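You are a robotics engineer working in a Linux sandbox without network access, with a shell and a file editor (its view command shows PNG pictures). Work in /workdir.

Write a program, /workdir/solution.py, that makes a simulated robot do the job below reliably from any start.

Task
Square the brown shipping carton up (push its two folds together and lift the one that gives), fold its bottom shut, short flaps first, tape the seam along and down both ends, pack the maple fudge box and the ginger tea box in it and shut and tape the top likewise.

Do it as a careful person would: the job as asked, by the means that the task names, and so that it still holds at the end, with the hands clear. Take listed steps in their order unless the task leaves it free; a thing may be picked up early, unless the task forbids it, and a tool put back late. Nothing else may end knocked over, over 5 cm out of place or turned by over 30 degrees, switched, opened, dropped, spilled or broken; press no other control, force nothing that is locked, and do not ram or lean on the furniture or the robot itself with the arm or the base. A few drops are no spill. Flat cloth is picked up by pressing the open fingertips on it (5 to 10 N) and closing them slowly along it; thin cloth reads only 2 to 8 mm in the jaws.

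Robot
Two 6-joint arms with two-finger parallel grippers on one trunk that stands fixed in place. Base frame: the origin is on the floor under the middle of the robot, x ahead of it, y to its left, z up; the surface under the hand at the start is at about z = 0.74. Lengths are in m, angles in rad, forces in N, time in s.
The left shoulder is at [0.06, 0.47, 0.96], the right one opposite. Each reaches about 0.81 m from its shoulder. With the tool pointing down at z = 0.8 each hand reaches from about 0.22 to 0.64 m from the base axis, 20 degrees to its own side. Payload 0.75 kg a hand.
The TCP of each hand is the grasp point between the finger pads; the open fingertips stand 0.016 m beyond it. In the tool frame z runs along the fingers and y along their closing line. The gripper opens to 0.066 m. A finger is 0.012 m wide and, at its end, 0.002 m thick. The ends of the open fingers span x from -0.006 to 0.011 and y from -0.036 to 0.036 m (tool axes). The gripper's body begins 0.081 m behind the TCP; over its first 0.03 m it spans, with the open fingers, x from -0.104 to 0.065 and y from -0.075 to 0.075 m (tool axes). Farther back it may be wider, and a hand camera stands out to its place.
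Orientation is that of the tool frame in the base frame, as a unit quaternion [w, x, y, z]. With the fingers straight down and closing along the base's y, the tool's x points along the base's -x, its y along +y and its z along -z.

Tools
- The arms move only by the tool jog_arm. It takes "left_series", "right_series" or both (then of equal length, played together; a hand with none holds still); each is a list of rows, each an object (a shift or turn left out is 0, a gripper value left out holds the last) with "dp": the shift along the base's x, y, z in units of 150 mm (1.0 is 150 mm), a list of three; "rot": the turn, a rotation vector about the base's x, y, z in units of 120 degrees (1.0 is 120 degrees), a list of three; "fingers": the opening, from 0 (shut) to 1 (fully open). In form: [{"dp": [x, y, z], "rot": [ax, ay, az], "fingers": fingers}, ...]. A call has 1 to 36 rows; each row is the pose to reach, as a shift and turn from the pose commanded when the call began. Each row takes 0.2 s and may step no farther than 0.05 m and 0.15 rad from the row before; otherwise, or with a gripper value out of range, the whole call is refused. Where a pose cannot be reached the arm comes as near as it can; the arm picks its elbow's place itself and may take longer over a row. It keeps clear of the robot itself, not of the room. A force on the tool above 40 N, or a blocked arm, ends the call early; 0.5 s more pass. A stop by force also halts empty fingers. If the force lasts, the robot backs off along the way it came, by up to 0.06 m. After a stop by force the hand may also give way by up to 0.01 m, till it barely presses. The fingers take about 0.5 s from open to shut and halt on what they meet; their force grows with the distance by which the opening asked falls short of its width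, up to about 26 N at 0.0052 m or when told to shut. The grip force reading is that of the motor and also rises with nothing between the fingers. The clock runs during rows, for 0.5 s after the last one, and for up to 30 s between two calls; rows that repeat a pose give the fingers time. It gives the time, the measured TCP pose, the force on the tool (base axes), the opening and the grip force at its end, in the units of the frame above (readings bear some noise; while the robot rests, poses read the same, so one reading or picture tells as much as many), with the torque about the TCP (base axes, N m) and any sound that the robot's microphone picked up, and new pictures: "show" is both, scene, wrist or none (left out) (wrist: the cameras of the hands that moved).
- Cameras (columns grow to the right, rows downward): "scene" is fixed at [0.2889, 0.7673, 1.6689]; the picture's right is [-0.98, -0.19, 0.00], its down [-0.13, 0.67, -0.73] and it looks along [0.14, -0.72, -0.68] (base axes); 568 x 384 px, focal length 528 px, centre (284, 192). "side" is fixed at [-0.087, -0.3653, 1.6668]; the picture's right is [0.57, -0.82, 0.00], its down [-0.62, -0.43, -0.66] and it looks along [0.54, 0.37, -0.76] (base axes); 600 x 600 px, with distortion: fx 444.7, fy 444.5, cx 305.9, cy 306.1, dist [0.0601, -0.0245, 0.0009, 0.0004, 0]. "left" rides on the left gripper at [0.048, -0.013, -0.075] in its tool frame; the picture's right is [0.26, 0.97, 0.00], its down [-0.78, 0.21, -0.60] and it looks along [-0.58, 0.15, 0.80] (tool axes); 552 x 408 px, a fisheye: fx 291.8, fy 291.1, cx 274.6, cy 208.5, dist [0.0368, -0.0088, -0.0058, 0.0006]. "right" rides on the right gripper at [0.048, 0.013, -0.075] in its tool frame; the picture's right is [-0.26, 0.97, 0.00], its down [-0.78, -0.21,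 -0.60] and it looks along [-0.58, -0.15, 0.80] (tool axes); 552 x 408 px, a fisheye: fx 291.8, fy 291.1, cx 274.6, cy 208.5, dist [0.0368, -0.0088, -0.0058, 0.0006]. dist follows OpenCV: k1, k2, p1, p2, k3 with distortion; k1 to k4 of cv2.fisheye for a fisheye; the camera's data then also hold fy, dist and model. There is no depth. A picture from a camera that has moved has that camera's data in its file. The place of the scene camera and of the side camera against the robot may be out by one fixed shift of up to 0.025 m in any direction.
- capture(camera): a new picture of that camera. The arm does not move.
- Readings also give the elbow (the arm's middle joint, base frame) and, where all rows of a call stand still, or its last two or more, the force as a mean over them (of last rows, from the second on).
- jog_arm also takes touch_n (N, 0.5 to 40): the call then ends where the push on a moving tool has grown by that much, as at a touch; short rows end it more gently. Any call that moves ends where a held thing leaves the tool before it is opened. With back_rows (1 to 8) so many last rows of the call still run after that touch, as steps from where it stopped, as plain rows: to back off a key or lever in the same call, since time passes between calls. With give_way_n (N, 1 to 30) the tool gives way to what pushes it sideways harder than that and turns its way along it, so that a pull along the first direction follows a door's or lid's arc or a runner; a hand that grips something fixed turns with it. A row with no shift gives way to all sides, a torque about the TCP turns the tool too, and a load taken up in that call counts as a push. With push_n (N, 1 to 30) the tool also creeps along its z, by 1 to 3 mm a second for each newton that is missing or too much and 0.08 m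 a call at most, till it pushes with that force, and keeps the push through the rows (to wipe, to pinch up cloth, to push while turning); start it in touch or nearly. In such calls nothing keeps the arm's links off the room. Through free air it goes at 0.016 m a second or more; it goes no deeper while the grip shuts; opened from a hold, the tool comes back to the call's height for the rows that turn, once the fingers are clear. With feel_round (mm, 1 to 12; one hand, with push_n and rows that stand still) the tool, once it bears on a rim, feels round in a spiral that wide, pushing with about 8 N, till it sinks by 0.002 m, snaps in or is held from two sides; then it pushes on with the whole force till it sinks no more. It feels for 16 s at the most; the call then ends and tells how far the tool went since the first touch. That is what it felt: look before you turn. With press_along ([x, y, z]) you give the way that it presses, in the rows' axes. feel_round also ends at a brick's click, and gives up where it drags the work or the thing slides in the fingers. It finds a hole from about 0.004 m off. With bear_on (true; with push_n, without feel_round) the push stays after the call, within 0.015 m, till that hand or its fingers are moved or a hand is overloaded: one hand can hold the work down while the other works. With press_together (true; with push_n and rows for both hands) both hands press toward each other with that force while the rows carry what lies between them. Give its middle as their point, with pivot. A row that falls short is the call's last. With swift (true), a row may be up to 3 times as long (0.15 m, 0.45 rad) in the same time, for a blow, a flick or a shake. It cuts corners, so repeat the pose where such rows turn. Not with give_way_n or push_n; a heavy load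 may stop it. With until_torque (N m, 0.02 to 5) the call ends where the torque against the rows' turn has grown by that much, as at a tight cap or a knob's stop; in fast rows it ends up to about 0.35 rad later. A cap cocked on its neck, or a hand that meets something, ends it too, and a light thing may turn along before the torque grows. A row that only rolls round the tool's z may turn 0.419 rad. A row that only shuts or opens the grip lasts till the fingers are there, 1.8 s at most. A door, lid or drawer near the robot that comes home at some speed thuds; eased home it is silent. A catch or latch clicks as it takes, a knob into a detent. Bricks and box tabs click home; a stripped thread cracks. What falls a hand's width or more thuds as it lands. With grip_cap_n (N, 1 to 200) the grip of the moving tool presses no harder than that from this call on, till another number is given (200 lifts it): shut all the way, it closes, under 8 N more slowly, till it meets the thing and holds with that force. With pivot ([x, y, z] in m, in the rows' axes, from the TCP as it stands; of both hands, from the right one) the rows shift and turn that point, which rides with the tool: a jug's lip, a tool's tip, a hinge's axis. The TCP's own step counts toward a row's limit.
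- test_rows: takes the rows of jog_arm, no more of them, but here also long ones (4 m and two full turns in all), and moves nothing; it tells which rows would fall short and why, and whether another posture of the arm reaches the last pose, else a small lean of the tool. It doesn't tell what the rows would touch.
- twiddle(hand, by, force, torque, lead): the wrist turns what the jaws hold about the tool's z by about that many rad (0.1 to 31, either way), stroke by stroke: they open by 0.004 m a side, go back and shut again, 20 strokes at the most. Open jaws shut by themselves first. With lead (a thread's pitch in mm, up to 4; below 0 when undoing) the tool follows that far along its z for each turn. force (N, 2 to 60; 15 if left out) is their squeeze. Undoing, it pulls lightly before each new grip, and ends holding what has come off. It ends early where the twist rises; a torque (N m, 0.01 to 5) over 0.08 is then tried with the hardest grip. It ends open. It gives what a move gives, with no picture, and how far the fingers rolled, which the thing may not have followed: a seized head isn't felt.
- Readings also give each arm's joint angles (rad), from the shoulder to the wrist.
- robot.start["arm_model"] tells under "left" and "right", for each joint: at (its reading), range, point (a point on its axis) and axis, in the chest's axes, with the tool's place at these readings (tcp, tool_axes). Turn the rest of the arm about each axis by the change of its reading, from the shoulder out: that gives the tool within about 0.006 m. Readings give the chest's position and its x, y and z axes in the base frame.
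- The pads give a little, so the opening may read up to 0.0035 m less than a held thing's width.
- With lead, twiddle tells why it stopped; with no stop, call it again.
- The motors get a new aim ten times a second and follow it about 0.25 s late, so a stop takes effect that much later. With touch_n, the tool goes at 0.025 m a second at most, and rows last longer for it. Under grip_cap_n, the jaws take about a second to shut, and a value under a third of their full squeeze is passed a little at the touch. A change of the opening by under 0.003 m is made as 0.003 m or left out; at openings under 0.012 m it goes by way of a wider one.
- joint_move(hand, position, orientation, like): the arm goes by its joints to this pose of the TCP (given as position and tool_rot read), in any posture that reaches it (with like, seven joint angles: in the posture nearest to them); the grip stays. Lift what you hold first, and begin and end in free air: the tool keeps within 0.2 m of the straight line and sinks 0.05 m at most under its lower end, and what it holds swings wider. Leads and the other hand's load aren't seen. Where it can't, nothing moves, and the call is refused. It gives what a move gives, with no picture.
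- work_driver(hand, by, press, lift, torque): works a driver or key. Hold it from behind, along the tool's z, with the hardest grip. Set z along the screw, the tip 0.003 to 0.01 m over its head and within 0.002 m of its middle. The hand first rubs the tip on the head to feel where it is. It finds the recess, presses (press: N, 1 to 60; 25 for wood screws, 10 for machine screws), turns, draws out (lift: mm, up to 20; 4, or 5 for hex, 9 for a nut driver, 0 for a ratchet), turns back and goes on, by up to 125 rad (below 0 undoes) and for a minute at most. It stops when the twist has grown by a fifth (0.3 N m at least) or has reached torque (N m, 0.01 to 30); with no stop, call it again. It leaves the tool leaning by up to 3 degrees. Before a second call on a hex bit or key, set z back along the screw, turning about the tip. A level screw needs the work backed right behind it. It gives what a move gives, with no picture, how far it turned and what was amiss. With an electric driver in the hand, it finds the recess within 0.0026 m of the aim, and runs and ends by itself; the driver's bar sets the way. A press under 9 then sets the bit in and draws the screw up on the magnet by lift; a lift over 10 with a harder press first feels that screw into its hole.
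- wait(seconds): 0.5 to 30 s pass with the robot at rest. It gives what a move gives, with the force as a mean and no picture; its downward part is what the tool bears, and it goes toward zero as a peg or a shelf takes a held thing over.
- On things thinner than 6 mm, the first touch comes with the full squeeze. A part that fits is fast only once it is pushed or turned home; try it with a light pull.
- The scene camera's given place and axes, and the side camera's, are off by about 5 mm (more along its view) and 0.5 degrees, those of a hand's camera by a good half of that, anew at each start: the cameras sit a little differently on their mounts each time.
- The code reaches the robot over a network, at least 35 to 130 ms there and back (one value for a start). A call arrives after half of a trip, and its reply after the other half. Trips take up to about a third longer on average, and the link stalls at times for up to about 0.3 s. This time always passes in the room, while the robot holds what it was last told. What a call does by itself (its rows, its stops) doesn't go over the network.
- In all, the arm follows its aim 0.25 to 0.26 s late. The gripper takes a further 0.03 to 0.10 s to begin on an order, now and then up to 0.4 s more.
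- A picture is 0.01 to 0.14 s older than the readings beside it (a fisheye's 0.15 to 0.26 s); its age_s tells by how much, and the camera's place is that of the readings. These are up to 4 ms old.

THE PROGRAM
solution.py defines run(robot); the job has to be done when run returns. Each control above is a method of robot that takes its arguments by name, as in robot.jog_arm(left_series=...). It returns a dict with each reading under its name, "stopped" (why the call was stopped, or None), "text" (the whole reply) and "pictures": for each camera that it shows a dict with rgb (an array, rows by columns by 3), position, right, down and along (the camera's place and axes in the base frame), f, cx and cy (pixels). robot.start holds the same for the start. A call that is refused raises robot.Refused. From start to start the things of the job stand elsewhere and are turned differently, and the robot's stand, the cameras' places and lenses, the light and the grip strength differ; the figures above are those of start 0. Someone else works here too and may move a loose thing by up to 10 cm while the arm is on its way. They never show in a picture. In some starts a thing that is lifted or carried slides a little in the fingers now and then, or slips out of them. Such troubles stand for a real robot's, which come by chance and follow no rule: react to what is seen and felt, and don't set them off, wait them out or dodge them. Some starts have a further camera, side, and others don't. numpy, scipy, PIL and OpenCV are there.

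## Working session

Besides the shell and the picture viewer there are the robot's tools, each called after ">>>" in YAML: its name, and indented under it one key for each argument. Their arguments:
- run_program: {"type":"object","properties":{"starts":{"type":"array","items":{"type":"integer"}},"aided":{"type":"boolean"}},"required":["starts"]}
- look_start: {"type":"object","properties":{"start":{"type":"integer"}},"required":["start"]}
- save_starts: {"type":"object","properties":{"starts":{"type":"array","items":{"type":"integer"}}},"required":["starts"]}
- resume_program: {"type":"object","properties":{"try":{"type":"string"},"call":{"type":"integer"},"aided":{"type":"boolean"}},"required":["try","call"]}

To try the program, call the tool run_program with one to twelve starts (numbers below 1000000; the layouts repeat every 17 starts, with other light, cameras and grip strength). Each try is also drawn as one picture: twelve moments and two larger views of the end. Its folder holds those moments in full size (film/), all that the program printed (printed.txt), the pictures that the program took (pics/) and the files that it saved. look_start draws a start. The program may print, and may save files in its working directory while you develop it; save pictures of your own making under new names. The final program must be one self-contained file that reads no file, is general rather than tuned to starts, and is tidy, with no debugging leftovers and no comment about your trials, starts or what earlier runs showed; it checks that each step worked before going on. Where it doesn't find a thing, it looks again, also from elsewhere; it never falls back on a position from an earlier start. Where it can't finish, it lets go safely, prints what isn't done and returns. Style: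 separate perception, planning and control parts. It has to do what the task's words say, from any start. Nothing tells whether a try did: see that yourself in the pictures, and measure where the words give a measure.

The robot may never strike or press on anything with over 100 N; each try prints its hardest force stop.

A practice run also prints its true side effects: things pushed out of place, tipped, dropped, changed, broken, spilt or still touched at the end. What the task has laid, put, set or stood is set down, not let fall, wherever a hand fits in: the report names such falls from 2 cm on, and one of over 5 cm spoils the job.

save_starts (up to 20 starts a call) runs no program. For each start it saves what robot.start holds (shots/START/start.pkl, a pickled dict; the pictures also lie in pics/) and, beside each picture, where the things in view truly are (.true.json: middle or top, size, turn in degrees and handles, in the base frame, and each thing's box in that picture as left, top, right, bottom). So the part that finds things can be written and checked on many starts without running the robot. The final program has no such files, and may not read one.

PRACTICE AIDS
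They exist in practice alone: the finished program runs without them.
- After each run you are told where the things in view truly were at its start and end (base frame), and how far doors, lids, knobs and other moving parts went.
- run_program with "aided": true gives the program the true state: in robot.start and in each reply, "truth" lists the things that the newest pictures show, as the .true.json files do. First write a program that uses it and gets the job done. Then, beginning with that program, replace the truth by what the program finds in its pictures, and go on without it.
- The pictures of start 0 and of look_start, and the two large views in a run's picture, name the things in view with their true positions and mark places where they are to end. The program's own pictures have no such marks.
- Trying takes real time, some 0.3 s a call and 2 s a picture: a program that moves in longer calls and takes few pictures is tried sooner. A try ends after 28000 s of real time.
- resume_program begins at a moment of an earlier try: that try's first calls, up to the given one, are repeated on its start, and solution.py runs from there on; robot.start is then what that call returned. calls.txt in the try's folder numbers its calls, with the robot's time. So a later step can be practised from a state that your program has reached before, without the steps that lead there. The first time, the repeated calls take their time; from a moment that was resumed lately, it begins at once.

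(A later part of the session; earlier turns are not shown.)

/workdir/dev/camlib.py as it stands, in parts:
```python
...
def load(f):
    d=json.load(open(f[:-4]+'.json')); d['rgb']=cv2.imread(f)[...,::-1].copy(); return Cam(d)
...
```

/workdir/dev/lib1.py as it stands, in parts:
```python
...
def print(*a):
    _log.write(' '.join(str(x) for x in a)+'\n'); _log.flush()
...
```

View /workdir/v/a.png

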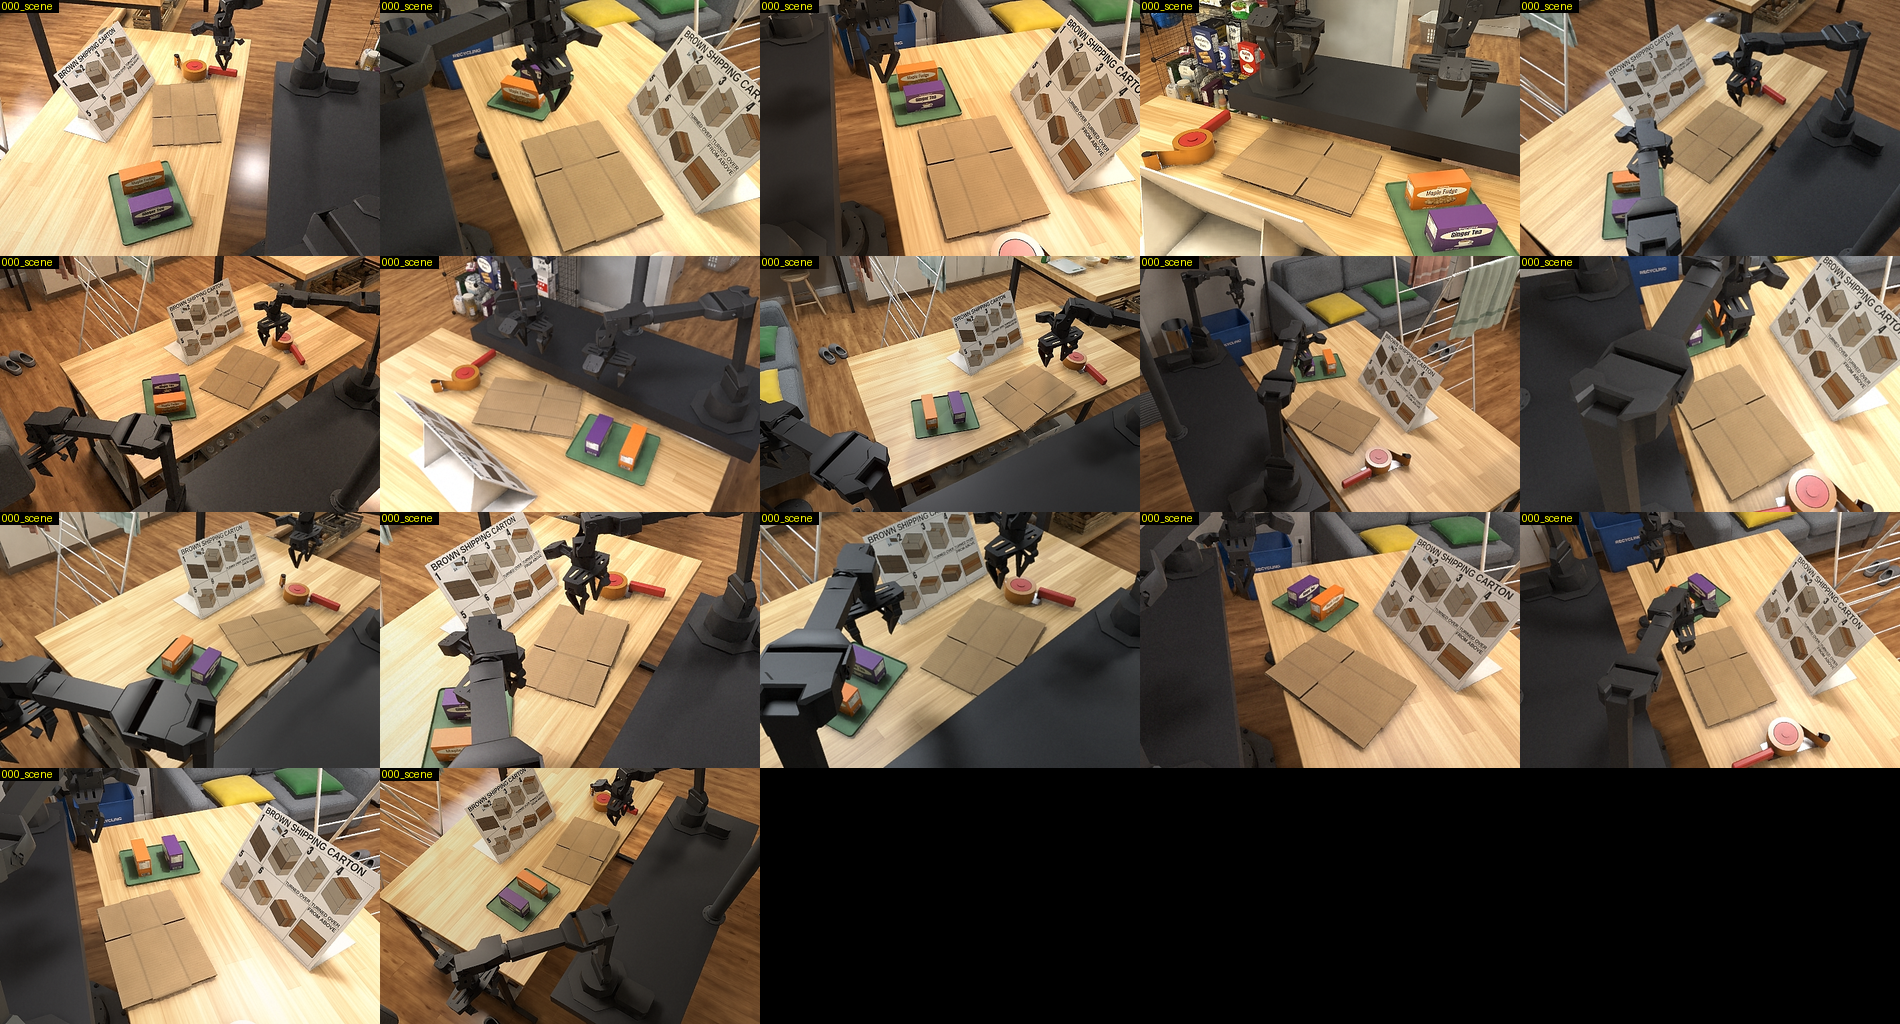

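```bash
cd /workdir/dev && cat id3.py id4.py | cut -c1-260; cat camlib.py | head -30 | cut -c1-200; cat ../runs/052_start4/pics/236_left.json | tr -d ' \n'; ls ../runs/052_start4/pics | tail -4; python3 - <<'EOF'
import pickle,numpy as np
for i in range(17):
    s=pickle.load(open('/workdir/shots/%d/start.pkl'%i,'rb')); print(i,np.round(s['left_position'],2),np.round(s['right_position'],2),end='; ')
print(s['arm_model']['right'])
EOF
```

```text
exec(open('lib0.py').read().replace("_log=open('log.txt','w')","import sys;_log=sys.stdout"))
from camlib import *
import copy
from scipy.optimize import least_squares
runs=('010_start16','010_start13','010_start4'); DD=[pickle.load(open(f'../runs/{r}/id.pkl','rb')) for r in runs]
def flat(T):
    a=A(*T['left wall']['centre']); b=A(*T['back wall']['pivot']); u=b-a; u[2]=0; u=unit(u); v=A(-u[1],u[0],0); o=(a-0.075*u+b-0.37*u)/2; o[2]=0.74
    P=lambda x,y:o+x*u+y*v+min(.0122,.007+x*.035)*Z; S=[(P(.15,-.04),P(.15,.04),u,0)]
    for s in(1,-1):
        S+=[(P(.15,s*.058),P(.15,s*.115),u,0),(P(.01,s*.047),P(.14,s*.047),v,0),(P(.16,s*.0505),P(.36,s*.0505),v,0)]
        S+=[(P(.16,s*.1255),P(.36,s*.1255),s*v,1),(P(.01,s*.122),P(.14,s*.122),s*v,1),(P(.367,s*.055),P(.367,s*.12),u,1),(P(.003,s*.055),P(.003,s*.12),-u,1)]
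    X=[];N=[];K=[]
    for a,b,n,k in S:
        for t in np.linspace(0,1,int(np.linalg.norm(b-a)/.008)): X.append(a+(b-a)*t);N.append(n);K.append(k)
    return np.array(X),np.array(N),np.array(K)
def moved(c,x): d=copy.copy(c); d.p=c.p+x[:3]; d.R=rv(x[3:])@c.R; return d
def samp(g,uv): sh=uv.shape[:-1]; uv=uv.reshape(sh[0],-1,2).astype(np.float32); return cv2.remap(g,uv[...,0],uv[...,1],cv2.INTER_LINEAR,borderMode=cv2.BORDER_REPLICATE).reshape(sh)
def resp(g,uv,n,K):
    a,m,b=samp(g,uv-2.5*n),samp(g,uv),samp(g,uv+2.5*n); return np.where(K==0,np.minimum(a,b)-m,(samp(g,uv+n)-samp(g,uv-n))*.4)
def fit(c,X,N,K):
    g0=np.log(c.rgb.astype(np.float32).mean(2)+10); g=cv2.GaussianBlur(g0,(0,0),1.0); rng=np.random.default_rng(0)
    ok=cv2.dilate(cv2.erode((g0<np.log(80)).astype(np.uint8),np.ones((7,7))),np.ones((17,17))).astype(np.float32)
    def geo(d):
        uv=d.proj(X); t=d.proj(X+np.cross(N,Z)*.002)-uv; n=np.c_[-t[:,1],t[:,0]]; n/=np.linalg.norm(n,axis=1,keepdims=True); n*=np.sign(((d.proj(X+N*.002)-uv)*n).sum(1))[:,None]; return uv,n
    best=(-1,None); sh=np.stack(np.meshgrid(np.arange(-36,37,2),np.arange(-36,37,2)),-1).reshape(-1,1,2); ax=unit(X.mean(0)-c.p)
    for a in np.arange(-7,7.1,1):
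      for dz in(-.02,-.01,0,.01,.02):
        uv,n=geo(moved(c,np.r_[ax*dz,ax*rad(a)])); sc=np.clip(resp(g,uv+sh,n,K),0,.03).mean(1); i=sc.argmax()
        if sc[i]>best[0]: best=(sc[i],uv+sh[i])
    x=least_squares(lambda x:np.r_[(moved(c,x).proj(X)-best[1]).ravel(),x[:3]*2000],np.zeros(6)).x
    for w in(8,6,4,3,2):
        uv,n=geo(moved(c,x)); o=np.arange(-w,w+.1,.25); r=resp(g,uv+o[:,None,None]*n,n,K); tg=uv+o[r.argmax(0)][:,None]*n
        m=(r.max(0)>.012)&(samp(ok,tg[:,None])[:,0]<.5)&(tg>3).all(1)&(tg<A(*g.shape[::-1])-3).all(1); wt=np.where(K==0,1,.4)*m
        s=least_squares(lambda x:((moved(c,x).proj(X)-tg)*n).sum(1)*wt,x,loss='cauchy',f_scale=w/6,x_scale=.01); x=s.x
    return x,m.mean(),np.median(abs(s.fun[m]))
if __name__=='__main__':
  OUT=[]
  for (D,S,F,T),run in zip(DD,runs):
    X,N,K=flat(T); print(run)
    for h,r,pic in S:
        c=Cam(pic); x,m,e=fit(c,X,N,K); p,R=A(*r[h+'_position']),q2R(r[h+'_tool_rot']); dp=rv(x[3:])@(p-c.p)+c.p+x[:3]-p
        print(h[0],'tcp',mm(dp),'intool',mm(R.T@dp),'rot tool',deg(R.T@x[3:]).round(1),f'{m:.2f} {e:.2f}',ii(deg(A(*r[h+'_joint angles'])[[0,1,3,4,5,6]]))); OUT.append((run,h,r,pic,x))
  pickle.dump(OUT,open('id3.pkl','wb'))
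from id3 import *
OUT=pickle.load(open('id3.pkl','rb'))
def fk(h,q):
    s=1 if h=='right' else -1; B=Rz(s*q[0]); R=B@Ry(q[1]+q[3])@Rz(s*q[4])@Ry(q[5])@Rz(s*q[6])
    return SH[h]+B@(Ry(q[1])@A(.06,0,.3)+Ry(q[1]+q[3])@A(0,0,.3))+.1997*R[:,2],R
J=[0,1,3,4,5,6]
G={}
for run,h,r,pic,x in OUT:
    X,N,K=flat(DD[runs.index(run)][3]); c=Cam(pic); p,R=A(*r[h+'_position']),q2R(r[h+'_tool_rot']); X=X[::6]; uv=moved(c,x).proj(X)
    G.setdefault((run,h),[]).append((c,p,R,ik(h,p,R)[0],X,uv))
def model(h,c,p,R,q,x,k):
    s=1 if h=='right' else -1; rdir=A(np.cos(s*q[0]),np.sin(s*q[0]),0)
    a=0.06*np.cos(q[1])+0.3*np.sin(q[1]); f=0.3*np.sin(q[1]+q[3]); M=np.cross(R[:,2],-Z); F=Rz(s*q[0])@Ry(q[1]+q[3]); t=.2*R[:,2]@rdir
    d=np.zeros(7); d[J]=x[:6]; d[1]+=k[0]*(1.5*a+f+.3*t); d[3]+=k[1]*(f+.3*t); d[4]+=k[2]*s*M@F[:,2]; d[5]+=k[3]*M@(F@Rz(s*q[4]))[:,1]
    p2,R2=fk(h,q+d); p2=p2+x[12:15]; e=copy.copy(c); e.p=p2+R2@(R.T@(c.p-p)+x[6:9]); e.R=R2@rv(x[9:12])@R.T@c.R; return e,p2-p
for name,sb,sm,sk in(('M1',1e-5,.002,1e-6),('M1 free mount',1e-5,.02,1e-6),('M2 base',.02,.002,1e-6),('M3 grav',1e-5,.002,.05)):
    sig=np.r_[[.04]*6,[sm]*3,[.004]*3,[sb]*3]; keys=list(G)
    def res1(key,x,k): return np.r_[np.concatenate([(model(key[1],*g[:4],x,k)[0].proj(g[4])-g[5]).ravel() for g in G[key]])/2,x/sig]
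    k=np.zeros(4); xs=[least_squares(lambda x:res1(key,x,k),np.zeros(15),x_scale=sig).x for key in keys]
    if sk>1e-3:
        s=least_squares(lambda y:np.concatenate([res1(key,y[15*i:15*i+15],y[-4:]) for i,key in enumerate(keys)]+[y[-4:]/sk]),np.r_[np.concatenate(xs),k],x_scale=np.r_[np.tile(sig,6),[sk]*4],max_nfev=6); xs=s.x[:-4].reshape(6,15); k=s.x[-4:]
    print(name,k)
    for key,x in zip(keys,xs): print(key[0][9:],key[1][0],'rms px %.2f'%(2*res1(key,x,k)[:-15].std()),deg(x[:6]).round(1),mm(x[6:9]),deg(x[9:12]).round(1),mm(x[12:]),'tcp',mm(np.mean([model(key[1],*g[:4],x,k)[1] for g in G[key]],0)))
import numpy as np, cv2, json
class Cam:
    def __init__(s,d):
        s.p=np.array(d['position'],float); R=np.c_[d['right'],d['down'],d['along']]; u,_,vt=np.linalg.svd(R); s.R=u@vt
        s.f=d['f']; s.fy=d.get('fy',d['f']); s.cx=d['cx']; s.cy=d['cy']; s.k=d.get('dist'); s.model=d.get('model'); s.rgb=d.get('rgb')
    def proj(s,P):
        c=(np.asarray(P,float)-s.p)@s.R; x,y,z=c[...,0],c[...,1],c[...,2]; k=s.k
        if s.model=='fisheye':
            r=np.hypot(x,y)+1e-12; t=np.arctan2(r,z); t2=t*t; td=t*(1+t2*(k[0]+t2*(k[1]+t2*(k[2]+t2*k[3])))); a,b=x/r*td,y/r*td
        else:
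            a,b=x/z,y/z
            if k is not None:
                r2=a*a+b*b; g=1+r2*(k[0]+r2*(k[1]+r2*k[4])); a,b=a*g+2*k[2]*a*b+k[3]*(r2+2*a*a),b*g+k[2]*(r2+2*b*b)+2*k[3]*a*b
        return np.stack([s.f*a+s.cx,s.fy*b+s.cy],-1)
    def ray(s,uv):
        uv=np.asarray(uv,float).reshape(-1,1,2); K=np.array([[s.f,0,s.cx],[0,s.fy,s.cy],[0,0,1]])
        if s.model=='fisheye': n=cv2.fisheye.undistortPoints(uv,K,np.array(s.k,float))
        else: n=cv2.undistortPoints(uv,K,None if s.k is None else np.array(s.k,float))
        n=np.c_[n.reshape(-1,2),np.ones(len(uv))]@s.R.T; return n/np.linalg.norm(n,axis=1,keepdims=True)
    def onz(s,uv,z): d=s.ray(uv); return s.p+d*((z-s.p[2])/d[:,2:])
def load(f):
    d=json.load(open(f[:-4]+'.json')); d['rgb']=cv2.imread(f)[...,::-1].copy(); return Cam(d)
def ortho(c,o,u,v,w,h,res):
    a,b=np.meshgrid(np.arange(w)*res,np.arange(h)*res); P=np.array(o)+a[...,None]*np.array(u)+b[...,None]*np.array(v)
    m=c.proj(P).astype(np.float32); return cv2.remap(c.rgb,m[...,0],m[...,1],cv2.INTER_CUBIC)
def grid(im,step):
    im=im.copy(); o=im.copy()
    o[::step]=(0,255,255); o[:,::step]=(0,255,255); o[::step*5]=(0,0,255); o[:,::step*5]=(0,0,255); return cv2.addWeighted(im,0.6,o,0.4,0)
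def save(n,im): cv2.imwrite('/workdir/v/'+n+'.png',im[...,::-1])
{"position":[0.3749,0.0662,1.0415],"right":[0.9629,0.2338,-0.1342],"down":[0.2683,-0.7814,0.5633],"along":[0.0269,-0.5784,-0.8152],"f":291.8,"cx":274.6,"cy":208.5,"fy":291.1,"dist":[0.0368,-0.0088,-0.0058,0.0006],"model":"fisheye","age_s":0.217}234_scene.json
234_scene.png
236_left.json
236_left.png
0 [0.37 0.66 1.05] [ 0.37 -0.28  1.01]; 1 [0.28 0.06 1.06] [ 0.43 -0.25  1.01]; 2 [0.29 0.03 1.06] [ 0.33 -0.26  1.1 ]; 3 [0.34 0.08 1.01] [ 0.37 -0.24  1.06]; 4 [0.38 0.18 1.  ] [ 0.31 -0.17  1.07]; 5 [0.35 0.69 0.99] [ 0.39 -0.24  1.01]; 6 [0.32 0.15 1.01] [ 0.33 -0.11  1.03]; 7 [0.36 0.67 1.01] [ 0.31 -0.17  1.09]; 8 [0.34 0.69 0.97] [ 0.3  -0.18  1.09]; 9 [0.33 0.14 1.06] [ 0.33 -0.14  1.06]; 10 [0.38 0.64 1.02] [ 0.37 -0.33  1.07]; 11 [0.39 0.15 0.97] [ 0.38 -0.18  1.01]; 12 [0.37 0.2  1.  ] [ 0.26 -0.12  1.07]; 13 [0.34 0.7  1.06] [ 0.26 -0.12  1.08]; 14 [0.36 0.22 1.03] [ 0.34 -0.1   0.97]; 15 [0.27 0.12 1.08] [ 0.27 -0.09  1.09]; 16 [0.29 0.75 1.07] [ 0.28 -0.07  1.06]; {'at': [1.06762, 0.3557, 0.0, 1.08106, -0.00105, 1.71897, 1.0636], 'range': [[-3.05433, 3.05433], [-1.81514, 1.22173], [0.0, 0.0], [0.03491, 3.10669], [-3.05433, 3.05433], [-1.8326, 2.19911], [-3.05433, 3.05433]], 'point': [[0.06, -0.47, -0.0481], [0.06, -0.47, 0.0], [0.06, -0.47, 0.0], [0.1373, -0.3296, 0.2605], [0.2329, -0.1559, 0.2872], [0.2807, -0.0691, 0.3006], [0.28, -0.0705, 0.1958]], 'axis': [[0.0, 0.0, 1.0], [-0.8761, 0.4822, 0.0], [0.0, 0.0, 0.0], [-0.8761, 0.4822, 0.0], [0.4779, 0.8682, 0.1336], [-0.876, 0.4823, -0.001], [-0.006, -0.0129, -0.9999]], 'slides': [False, False, False, False, False, False, False], 'tcp': [0.2795, -0.0717, 0.1008], 'tool_axes': [[-1.0, -0.0031, 0.0052], [-0.0032, 0.9999, -0.0129], [-0.0052, -0.0129,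 -0.9999]]}
```

```bash
cd /workdir; ls; ls dev
```

```text
L
__pycache__
dev
pics
runs
shots
solution.py
start0
sumtruth.py
v
camlib.py
e1.py
e10.py
e11.py
e12.py
e13.py
e14.py
e15.py
e16.py
e17.py
e18.py
e19.py
e2.py
e20.py
e21.py
e22.py
e23.py
e3.py
e4.py
e5.py
e6.py
e7.py
e8.py
e9.py
g1.py
g2.py
id1.py
id2.py
id3.pkl
id3.py
id4.py
id5.py
id6.py
k1.py
k2.py
k3.py
k4.py
last.sh
lib0.py
lib1.py
mk.sh
mont.py
pl.py
st.py
t1.py
tape_ok.py
tops.py
```

```bash
cd /workdir/dev; cat lib1.py
```

```text
import numpy as np, cv2, json, pickle, time
from scipy.spatial.transform import Rotation as Rot
np.set_printoptions(precision=4, suppress=True, linewidth=200)
_log=open('log.txt','w')
def print(*a):
    _log.write(' '.join(str(x) for x in a)+'\n'); _log.flush()
A=lambda *x: np.array(x,float)
X,Y,Z=np.eye(3); rad=np.radians; deg=np.degrees; norm=np.linalg.norm
def unit(v): v=np.asarray(v,float); return v/norm(v)
def q2R(q): return Rot.from_quat([q[1],q[2],q[3],q[0]]).as_matrix()
def R2q(R): q=Rot.from_matrix(R).as_quat(); return [float(q[i]) for i in(3,0,1,2)]
def rv(v): return Rot.from_rotvec(v).as_matrix()
def logR(R): return Rot.from_matrix(R).as_rotvec()
def Rz(a): c,s=np.cos(a),np.sin(a); return np.array([[c,-s,0],[s,c,0],[0,0,1.]])
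def Ry(a): c,s=np.cos(a),np.sin(a); return np.array([[c,0,s],[0,1.,0],[-s,0,c]])
def frame(z,y): z=unit(z); y=np.asarray(y,float); y=unit(y-z*(y@z)); return np.c_[np.cross(y,z),y,z]
def framex(z,x): z=unit(z); x=np.asarray(x,float); x=unit(x-z*(x@z)); return np.c_[x,np.cross(z,x),z]
def cs(a,u,v): return u*np.cos(rad(a))+v*np.sin(rad(a))
def ii(v): return '('+','.join(str(int(round(x))) for x in v)+')'
def mm(v): return ii(1000*np.asarray(v))
SH={'left':A(0.06,0.47,0.96),'right':A(0.06,-0.47,0.96)}
LO=A(-3.05,-1.81,.04,-3.05,-1.83,-3.05); HI=A(3.05,1.22,3.1,3.05,2.19,3.05)
def fk(h,q):
    s=1 if h=='right' else -1; B=Rz(s*q[0]); F=Ry(q[1]+q[2]); R=B@F@Rz(s*q[3])@Ry(q[4])@Rz(s*q[5])
    return SH[h]+B@(Ry(q[1])@A(.06,0,.3)+F@A(0,0,.3))+.1997*R[:,2],R
def wrap(a): return (a+np.pi)%(2*np.pi)-np.pi
def ik(h,p,R,near=None):
    s=1 if h=='right' else -1; w=p-0.1997*R[:,2]-SH[h]; a=np.arctan2(w[1],w[0]); L1=np.hypot(.06,.3); L2=.3; d=min(norm(w),L1+L2-1e-4)
    e=np.arccos((d*d-L1*L1-L2*L2)/(2*L1*L2)); up=np.arctan2(np.hypot(w[0],w[1]),w[2])-np.arctan2(L2*np.sin(e),L1+L2*np.cos(e)); o=np.arctan2(.06,.3)
    M=(Rz(a)@Ry(up+e)).T@R
    q=A(s*a,up-o,e+o,s*np.arctan2(M[1,2],M[0,2]),np.arccos(np.clip(M[2,2],-1,1)),s*np.arctan2(M[2,1],-M[2,0]))
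    if near is not None:
        f=A(*q[:3],wrap(q[3]+np.pi),-q[4],wrap(q[5]+np.pi))
        if norm(f-near)<norm(q-near): return f
    return q
def reach(h,p,R): return norm(p-0.1997*R[:,2]-SH[h])
def jac(h,q):
    s=1 if h=='right' else -1; B=Rz(s*q[0]); F=B@Ry(q[1]+q[2]); G=F@Rz(s*q[3]); z=(G@Ry(q[4]))[:,2]
    e=B@Ry(q[1])@A(.06,0,.3); w=e+.3*F[:,2]; p=w+.1997*z; ax=np.array([s*Z,B[:,1],B[:,1],s*F[:,2],G[:,1],s*z])
    return np.c_[np.cross(ax,p-np.array([0*Z,0*Z,e,w,w,w])),ax].T
def branch(h,poses,near=None):
    """start joints of the wrist posture that follows the poses best, and the margin it keeps"""
    q0=ik(h,*poses[0][:2]); best=[]
    for q in(q0,A(*q0[:3],wrap(q0[3]+np.pi),-q0[4],wrap(q0[5]+np.pi))):
        Q=[q]
        for a,c in zip(poses,poses[1:]):
            t=logR(c[1]@a[1].T); n=int(max(norm(t)/.1,norm(c[0]-a[0])/.02))+1
            for j in range(1,n+1): Q.append(ik(h,a[0]+(c[0]-a[0])*j/n,rv(t*j/n)@a[1],Q[-1]))
        Q=np.array(Q); m=min((Q-LO).min(),(HI-Q).min(),abs(Q[:,4]).min()-.1)
        if len(Q)>1 and abs(np.diff(Q,axis=0)).max()>1: m=-1
        best.append((min(m,.25)-(0 if near is None else .01*norm(q-near)),m,q))
    _,m,q=max(best,key=lambda x:x[0]); return q,m
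SIG=A(.25,.3,.84,.11,.5,.1); KP=A(65,190,220,70,150,15)
def w6(w): return np.r_[w,np.zeros(6-len(w))]
class Arm:
    def __init__(s,h): s.h=h; s.off=np.zeros(6); s.trim=np.zeros(3); s.lean=np.zeros(6); s.cmd=None; s.load=np.zeros(3)
    def read(s,r):
        h=s.h; s.meas=(A(*r[h+'_position']),q2R(r[h+'_tool_rot'])); s.q=ik(h,*s.meas,A(*r[h+'_joint angles'])[[0,1,3,4,5,6]])
        s.F=A(*r[h+'_force']); s.M=A(*r[h+'_wrist_torque']); s.gap=r[h+'_finger_gap']
        J=jac(h,s.q); s.tau=J.T@np.r_[s.F,s.M]; s.f=np.linalg.lstsq(J[:3].T/SIG[:,None],s.tau/SIG,rcond=None)[0]
        if s.cmd is None: s.cmd=s.meas; s.aim=s.pose; s.qa=s.q+s.off
    @property
    def pose(s): return fk(s.h,s.q+s.off)
    @property
    def p(s): return s.pose[0]
    def lag(s):
        q=s.qa; sg=1 if s.h=='right' else -1; F=Ry(q[1]+q[2]); G=F@Rz(sg*q[3]); z=.2*(G@Ry(q[4]))[:,2]; M=np.cross(z,-Z)
        a=.06*np.cos(q[1])+.3*np.sin(q[1]); f=.3*F[0,2]; m3=65*M@F[:,2]; m4=22*M@G[:,1]
        ep=A(-2.5,4.5,0,m3-3.5,m4-4,-3.5); em=A(2.5,70*a+66*f+27*z[0],55*f+4*z[0],m3+3.5,m4+4,3.5)
        return ((ep+em)/2+s.lean*(ep-em)/2)/1e3+jac(s.h,q).T@w6(s.load)/KP
    def order(s,p,R):
        q=ik(s.h,p+s.trim,R,s.qa); s.lean=np.clip(s.lean+(q-s.qa)/.002,-1,1); s.qa=q; s.aim=(p,R)
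        return fk(s.h,q-s.off-s.lag())
class Stop(Exception): pass
def run(robot):
    try: main(robot)
    except Stop as e: print('STOP',e)
class Counted:
    def __init__(s,r,b): s.__dict__.update(r=r,b=b)
    def __getattr__(s,k):
        f=getattr(s.r,k)
        def g(**kw): r=f(**kw); s.b.n+=1; return r
        return g
class Bot:
    def dump(s):
        pickle.dump((s.n,{h:(m.cmd,m.trim,m.q,m.tau,m.lag(),m.load,m.aim,m.qa,m.lean) for h,m in s.a.items()},s.T,s.V),s.f); s.f.flush()
    def __init__(s,robot,off=None,res=None):
        s.r=Counted(robot,s); s.n=0; s.strict=True; s.V={}; s.f=open('state.pkl','wb'); s.a={h:Arm(h) for h in SH}; s.L,s.R=s.a['left'],s.a['right']; s.T={}; s.quiet=False
        if off: s.L.off,s.R.off=rad(off[0]),rad(off[1])
        if res:
            f=open('/workdir/runs/%s/state.pkl'%res[0],'rb')
            while s.n<res[1]: s.n,st,s.T,s.V=pickle.load(f)
        s.note(robot.start)
        if res:
            for h,m in s.a.items():
                m.cmd,m.trim=st[h][:2]; c=ik(h,*m.cmd,m.q); m.qa=c+m.off; m.lean=np.clip((c+m.lag()-m.q)/.003,-1,1); m.qa=c+m.off+m.lag(); p,R=fk(h,m.qa); m.aim=(p-m.trim,R)
                if len(st[h])>5: m.load,m.aim,m.qa,m.lean=st[h][5:]
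        import atexit; atexit.register(s.dump)
    def note(s,r):
        for t in r.get('truth',[]) or []: s.T[t['name'].replace('brown shipping carton ','')]=t
        if r.get('truth'): s.fresh={t['name'].replace('brown shipping carton ','') for t in r['truth']}
        if 'left_position' in r:
            s.last=r
            for a in s.a.values(): a.read(r)
        return r
    def extra(s,r,tag):
        ex=[l for l in r['text'].split('\n') if not l.startswith(('left_','right_','chest','time','right joints','left joints','stops so far'))]
        if ex: print('  !',tag,' | '.join(ex).replace('the force on the tool changed by as much as was asked; the commanded pose now lies on the row\'s line, as far along as the tool got','touch').replace('approached as far as the arm can','').replace('(1 is at the shoulder)','')[:200])
    def send(s,rows,tag='',**kw):
        a={}
        for h,L in rows.items():
            p0,R0=s.a[h].cmd; a[h+'_series']=[dict(dp=((p-p0)/.15).tolist(),rot=(logR(R@R0.T)/rad(120)).tolist(),**({} if g is None else {'fingers':float(g)})) for p,R,g in L]
        r=s.note(s.r.jog_arm(**a,**kw)); s.extra(r,tag); bad=r['stopped'] or 'out of reach' in r['text']
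        for h,L in rows.items():
            m=s.a[h]
            if not bad: m.cmd=L[-1][:2]; continue
            if "row's line" in r['text']:
                P=[m.cmd]+[x[:2] for x in L]; best=None
                for (p0,R0),(p1,R1) in zip(P,P[1:]):
                    d=p1-p0; t=np.clip((m.meas[0]-p0)@d/max(d@d,1e-12),0,1); e=norm(p0+t*d-m.meas[0])
                    if best is None or e<best[0]: best=(e,(p0+t*d,rv(t*logR(R1@R0.T))@R0))
                m.cmd=best[1]
            else: m.cmd=m.meas
            m.aim=m.pose; m.qa=m.q+m.off
        return r,bad
    def go(s,step=0.026,astep=0.1,tag='',left=None,right=None,settle=0,**kw):
        s.dump(); paths={h:(v if isinstance(v,list) else [v]) for h,v in(('left',left),('right',right)) if v is not None}
        rows={h:[] for h in paths}
        for i in range(max(map(len,paths.values()))):
            W={h:P[min(i,len(P)-1)] for h,P in paths.items()}
            k=max(1,*[int(np.ceil(max(norm(w[0]-s.a[h].aim[0])/step,norm(logR(w[1]@s.a[h].aim[1].T))/astep,norm(w[3][:3]-s.a[h].load[:3])/2.01 if len(w)>3 else 0))) for h,w in W.items()])
            for h,w in W.items():
                m=s.a[h]; p0,R0=m.aim; t=logR(w[1]@R0.T)
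                if reach(h,w[0],w[1])>.6: print('  ! far',h,round(reach(h,w[0],w[1]),3))
                l0=w6(m.load); l1=w6(w[3]) if len(w)>3 else l0
                for j in range(1,k+1): m.load=l0+(l1-l0)*j/k; rows[h].append((*m.order(p0+(w[0]-p0)*j/k,rv(t*j/k)@R0),w[2] if len(w)>2 else None))
        i=0
        while i<len(next(iter(rows.values()))):
            pr={h:(L[i-1] if i else s.a[h].cmd) for h,L in rows.items()}
            if any(norm(L[i][0]-pr[h][0])>.048 or norm(logR(L[i][1]@pr[h][1].T))>.145 for h,L in rows.items()):
                for h,L in rows.items(): L.insert(i,((L[i][0]+pr[h][0])/2,rv(logR(L[i][1]@pr[h][1].T)/2)@pr[h][1],L[i][2]))
            else: i+=1
        n=len(next(iter(rows.values()))); i=0; aims={h:s.a[h].aim for h in rows}
        while i<n:
            j=min(n,i+36)
            for h in rows:
                for k in range(i,j):
                    if norm(logR(rows[h][k][1]@s.a[h].cmd[1].T))>2.0: j=k; break
            r,bad=s.send({h:L[i:j] for h,L in rows.items()},tag,**kw); i=j
            if bad and s.strict: [s.show(h,tag,aims[h]) for h in rows]; s.cap('scene'); raise Stop()
            if bad: break
        if settle and not bad: s.settle(list(rows),settle)
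        if not s.quiet:
            for h in rows: s.show(h,tag,aims[h])
        return r
    def settle(s,hs,n=3,tol=.0015):
        for i in range(n):
            rows={}; s.dump()
            for h in hs:
                m=s.a[h]; e=m.aim[0]-m.p
                if norm(e)<tol: continue
                m.trim=np.clip(m.trim+.8*e,-.015,.015); rows[h]=[(*m.order(*m.aim),None)]
            if not rows: break
            s.send(rows)
            if s.quiet is None: print('   settle',[mm(s.a[h].p-s.a[h].aim[0]) for h in hs])
    def show(s,h,tag='',aim=None):
        m=s.a[h]; p,R=m.pose; pt,Rt=aim or m.aim
        print(f"{s.last['time']:.0f} {tag} {h[0]} p{mm(p)} e{mm(p-pt)} r{ii(deg(logR(R@Rt.T)))} f{ii(m.f)} g{m.gap*1000:.1f}")
    def jm(s,h,p,R,q=None):
        s.dump(); m=s.a[h]; m.load=0*Z; q=ik(h,p,R) if q is None else q; m.lean=np.sign(q-m.q); m.qa=q; m.aim=(p,R); c=q-m.off-m.lag(); m.cmd=fk(h,c)
        r=s.note(s.r.joint_move(hand=h,position=m.cmd[0].tolist(),orientation=R2q(m.cmd[1]),like=np.insert(c,2,0).tolist())); s.extra(r,'jm')
        if not s.quiet: s.show(h,'jm')
    def enter(s,h,poses):
        q,m=branch(h,poses,s.a[h].q); print('  enter',h[0],ii(deg(q)),'margin %.2f'%m); s.a[h].trim=np.zeros(3); s.jm(h,*poses[0][:2],q)
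    def cap(s,*cc):
        for c in cc: s.dump(); r=s.note(s.r.capture(camera=c))
        return r['pictures'][c]
    def wait(s,t=.6): s.dump(); return s.note(s.r.wait(seconds=t))
    def angles(s): return {k:v['now'] for k,v in s.T.items() if 'now' in v}
def lookpose(h,t,ray,d,up=None):
    s=1 if h=='right' else -1; camp=A(0.048,0.013*s,-0.075); c=unit([-0.40,-0.11*s,0.91])
    Ft=framex(c,[-1,-0.26*s,0]); ray=unit(ray); Fw=framex(ray,Z if up is None else up); R=Fw@Ft.T
    return A(*t)-ray*d-R@camp,R
def tip(p,R,y=0,g=None,z=0.016,x=0.002,F=None): return (p-R@A(x,y,z),R,g)+(() if F is None else (F,))
def cframe(b):
    """front wall hinge-line centre, u (left->right), w (bottom->top), n (front->back)"""
    T=b.T; p0,p1=(A(*T['front %s flap'%k]['pivot']) for k in('bottom','top')); o=(p0+p1)/2
    w=-unit(T['right wall']['axis']); u=unit(A(*T['back wall']['pivot'])-A(*T['left wall']['pivot'])); return o,u,w,np.cross(u,w)
def C(b):
    a=b.angles(); f=lambda k:a.get(k,-99); o,u,w,n=cframe(b); old=[k for k in('front bottom flap','front top flap','right wall','back wall','left wall') if k not in b.fresh]
    print('    C',mm(o),'u',ii(100*u),'w',ii(100*w),'wall',f('right wall'),'bot',ii([f(k+' bottom flap') for k in('left','right','front','back')]),'top',ii([f(k+' top flap') for k in('left','right','front','back')]),'stale%d'%len(old) if old else '')
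OFF={16:([1.3,.3,-.2,-3.8,-.9,-1.5],[-.3,-.3,.3,.6,0,1.4]),13:([.3,-.1,.3,-.8,-.7,.2],[-.9,-.1,.3,2.5,-.2,1.1]),4:([-.1,.3,-.8,.3,.7,3.6],[-1.4,-.1,-.3,3.3,1.4,-1.1])}
```

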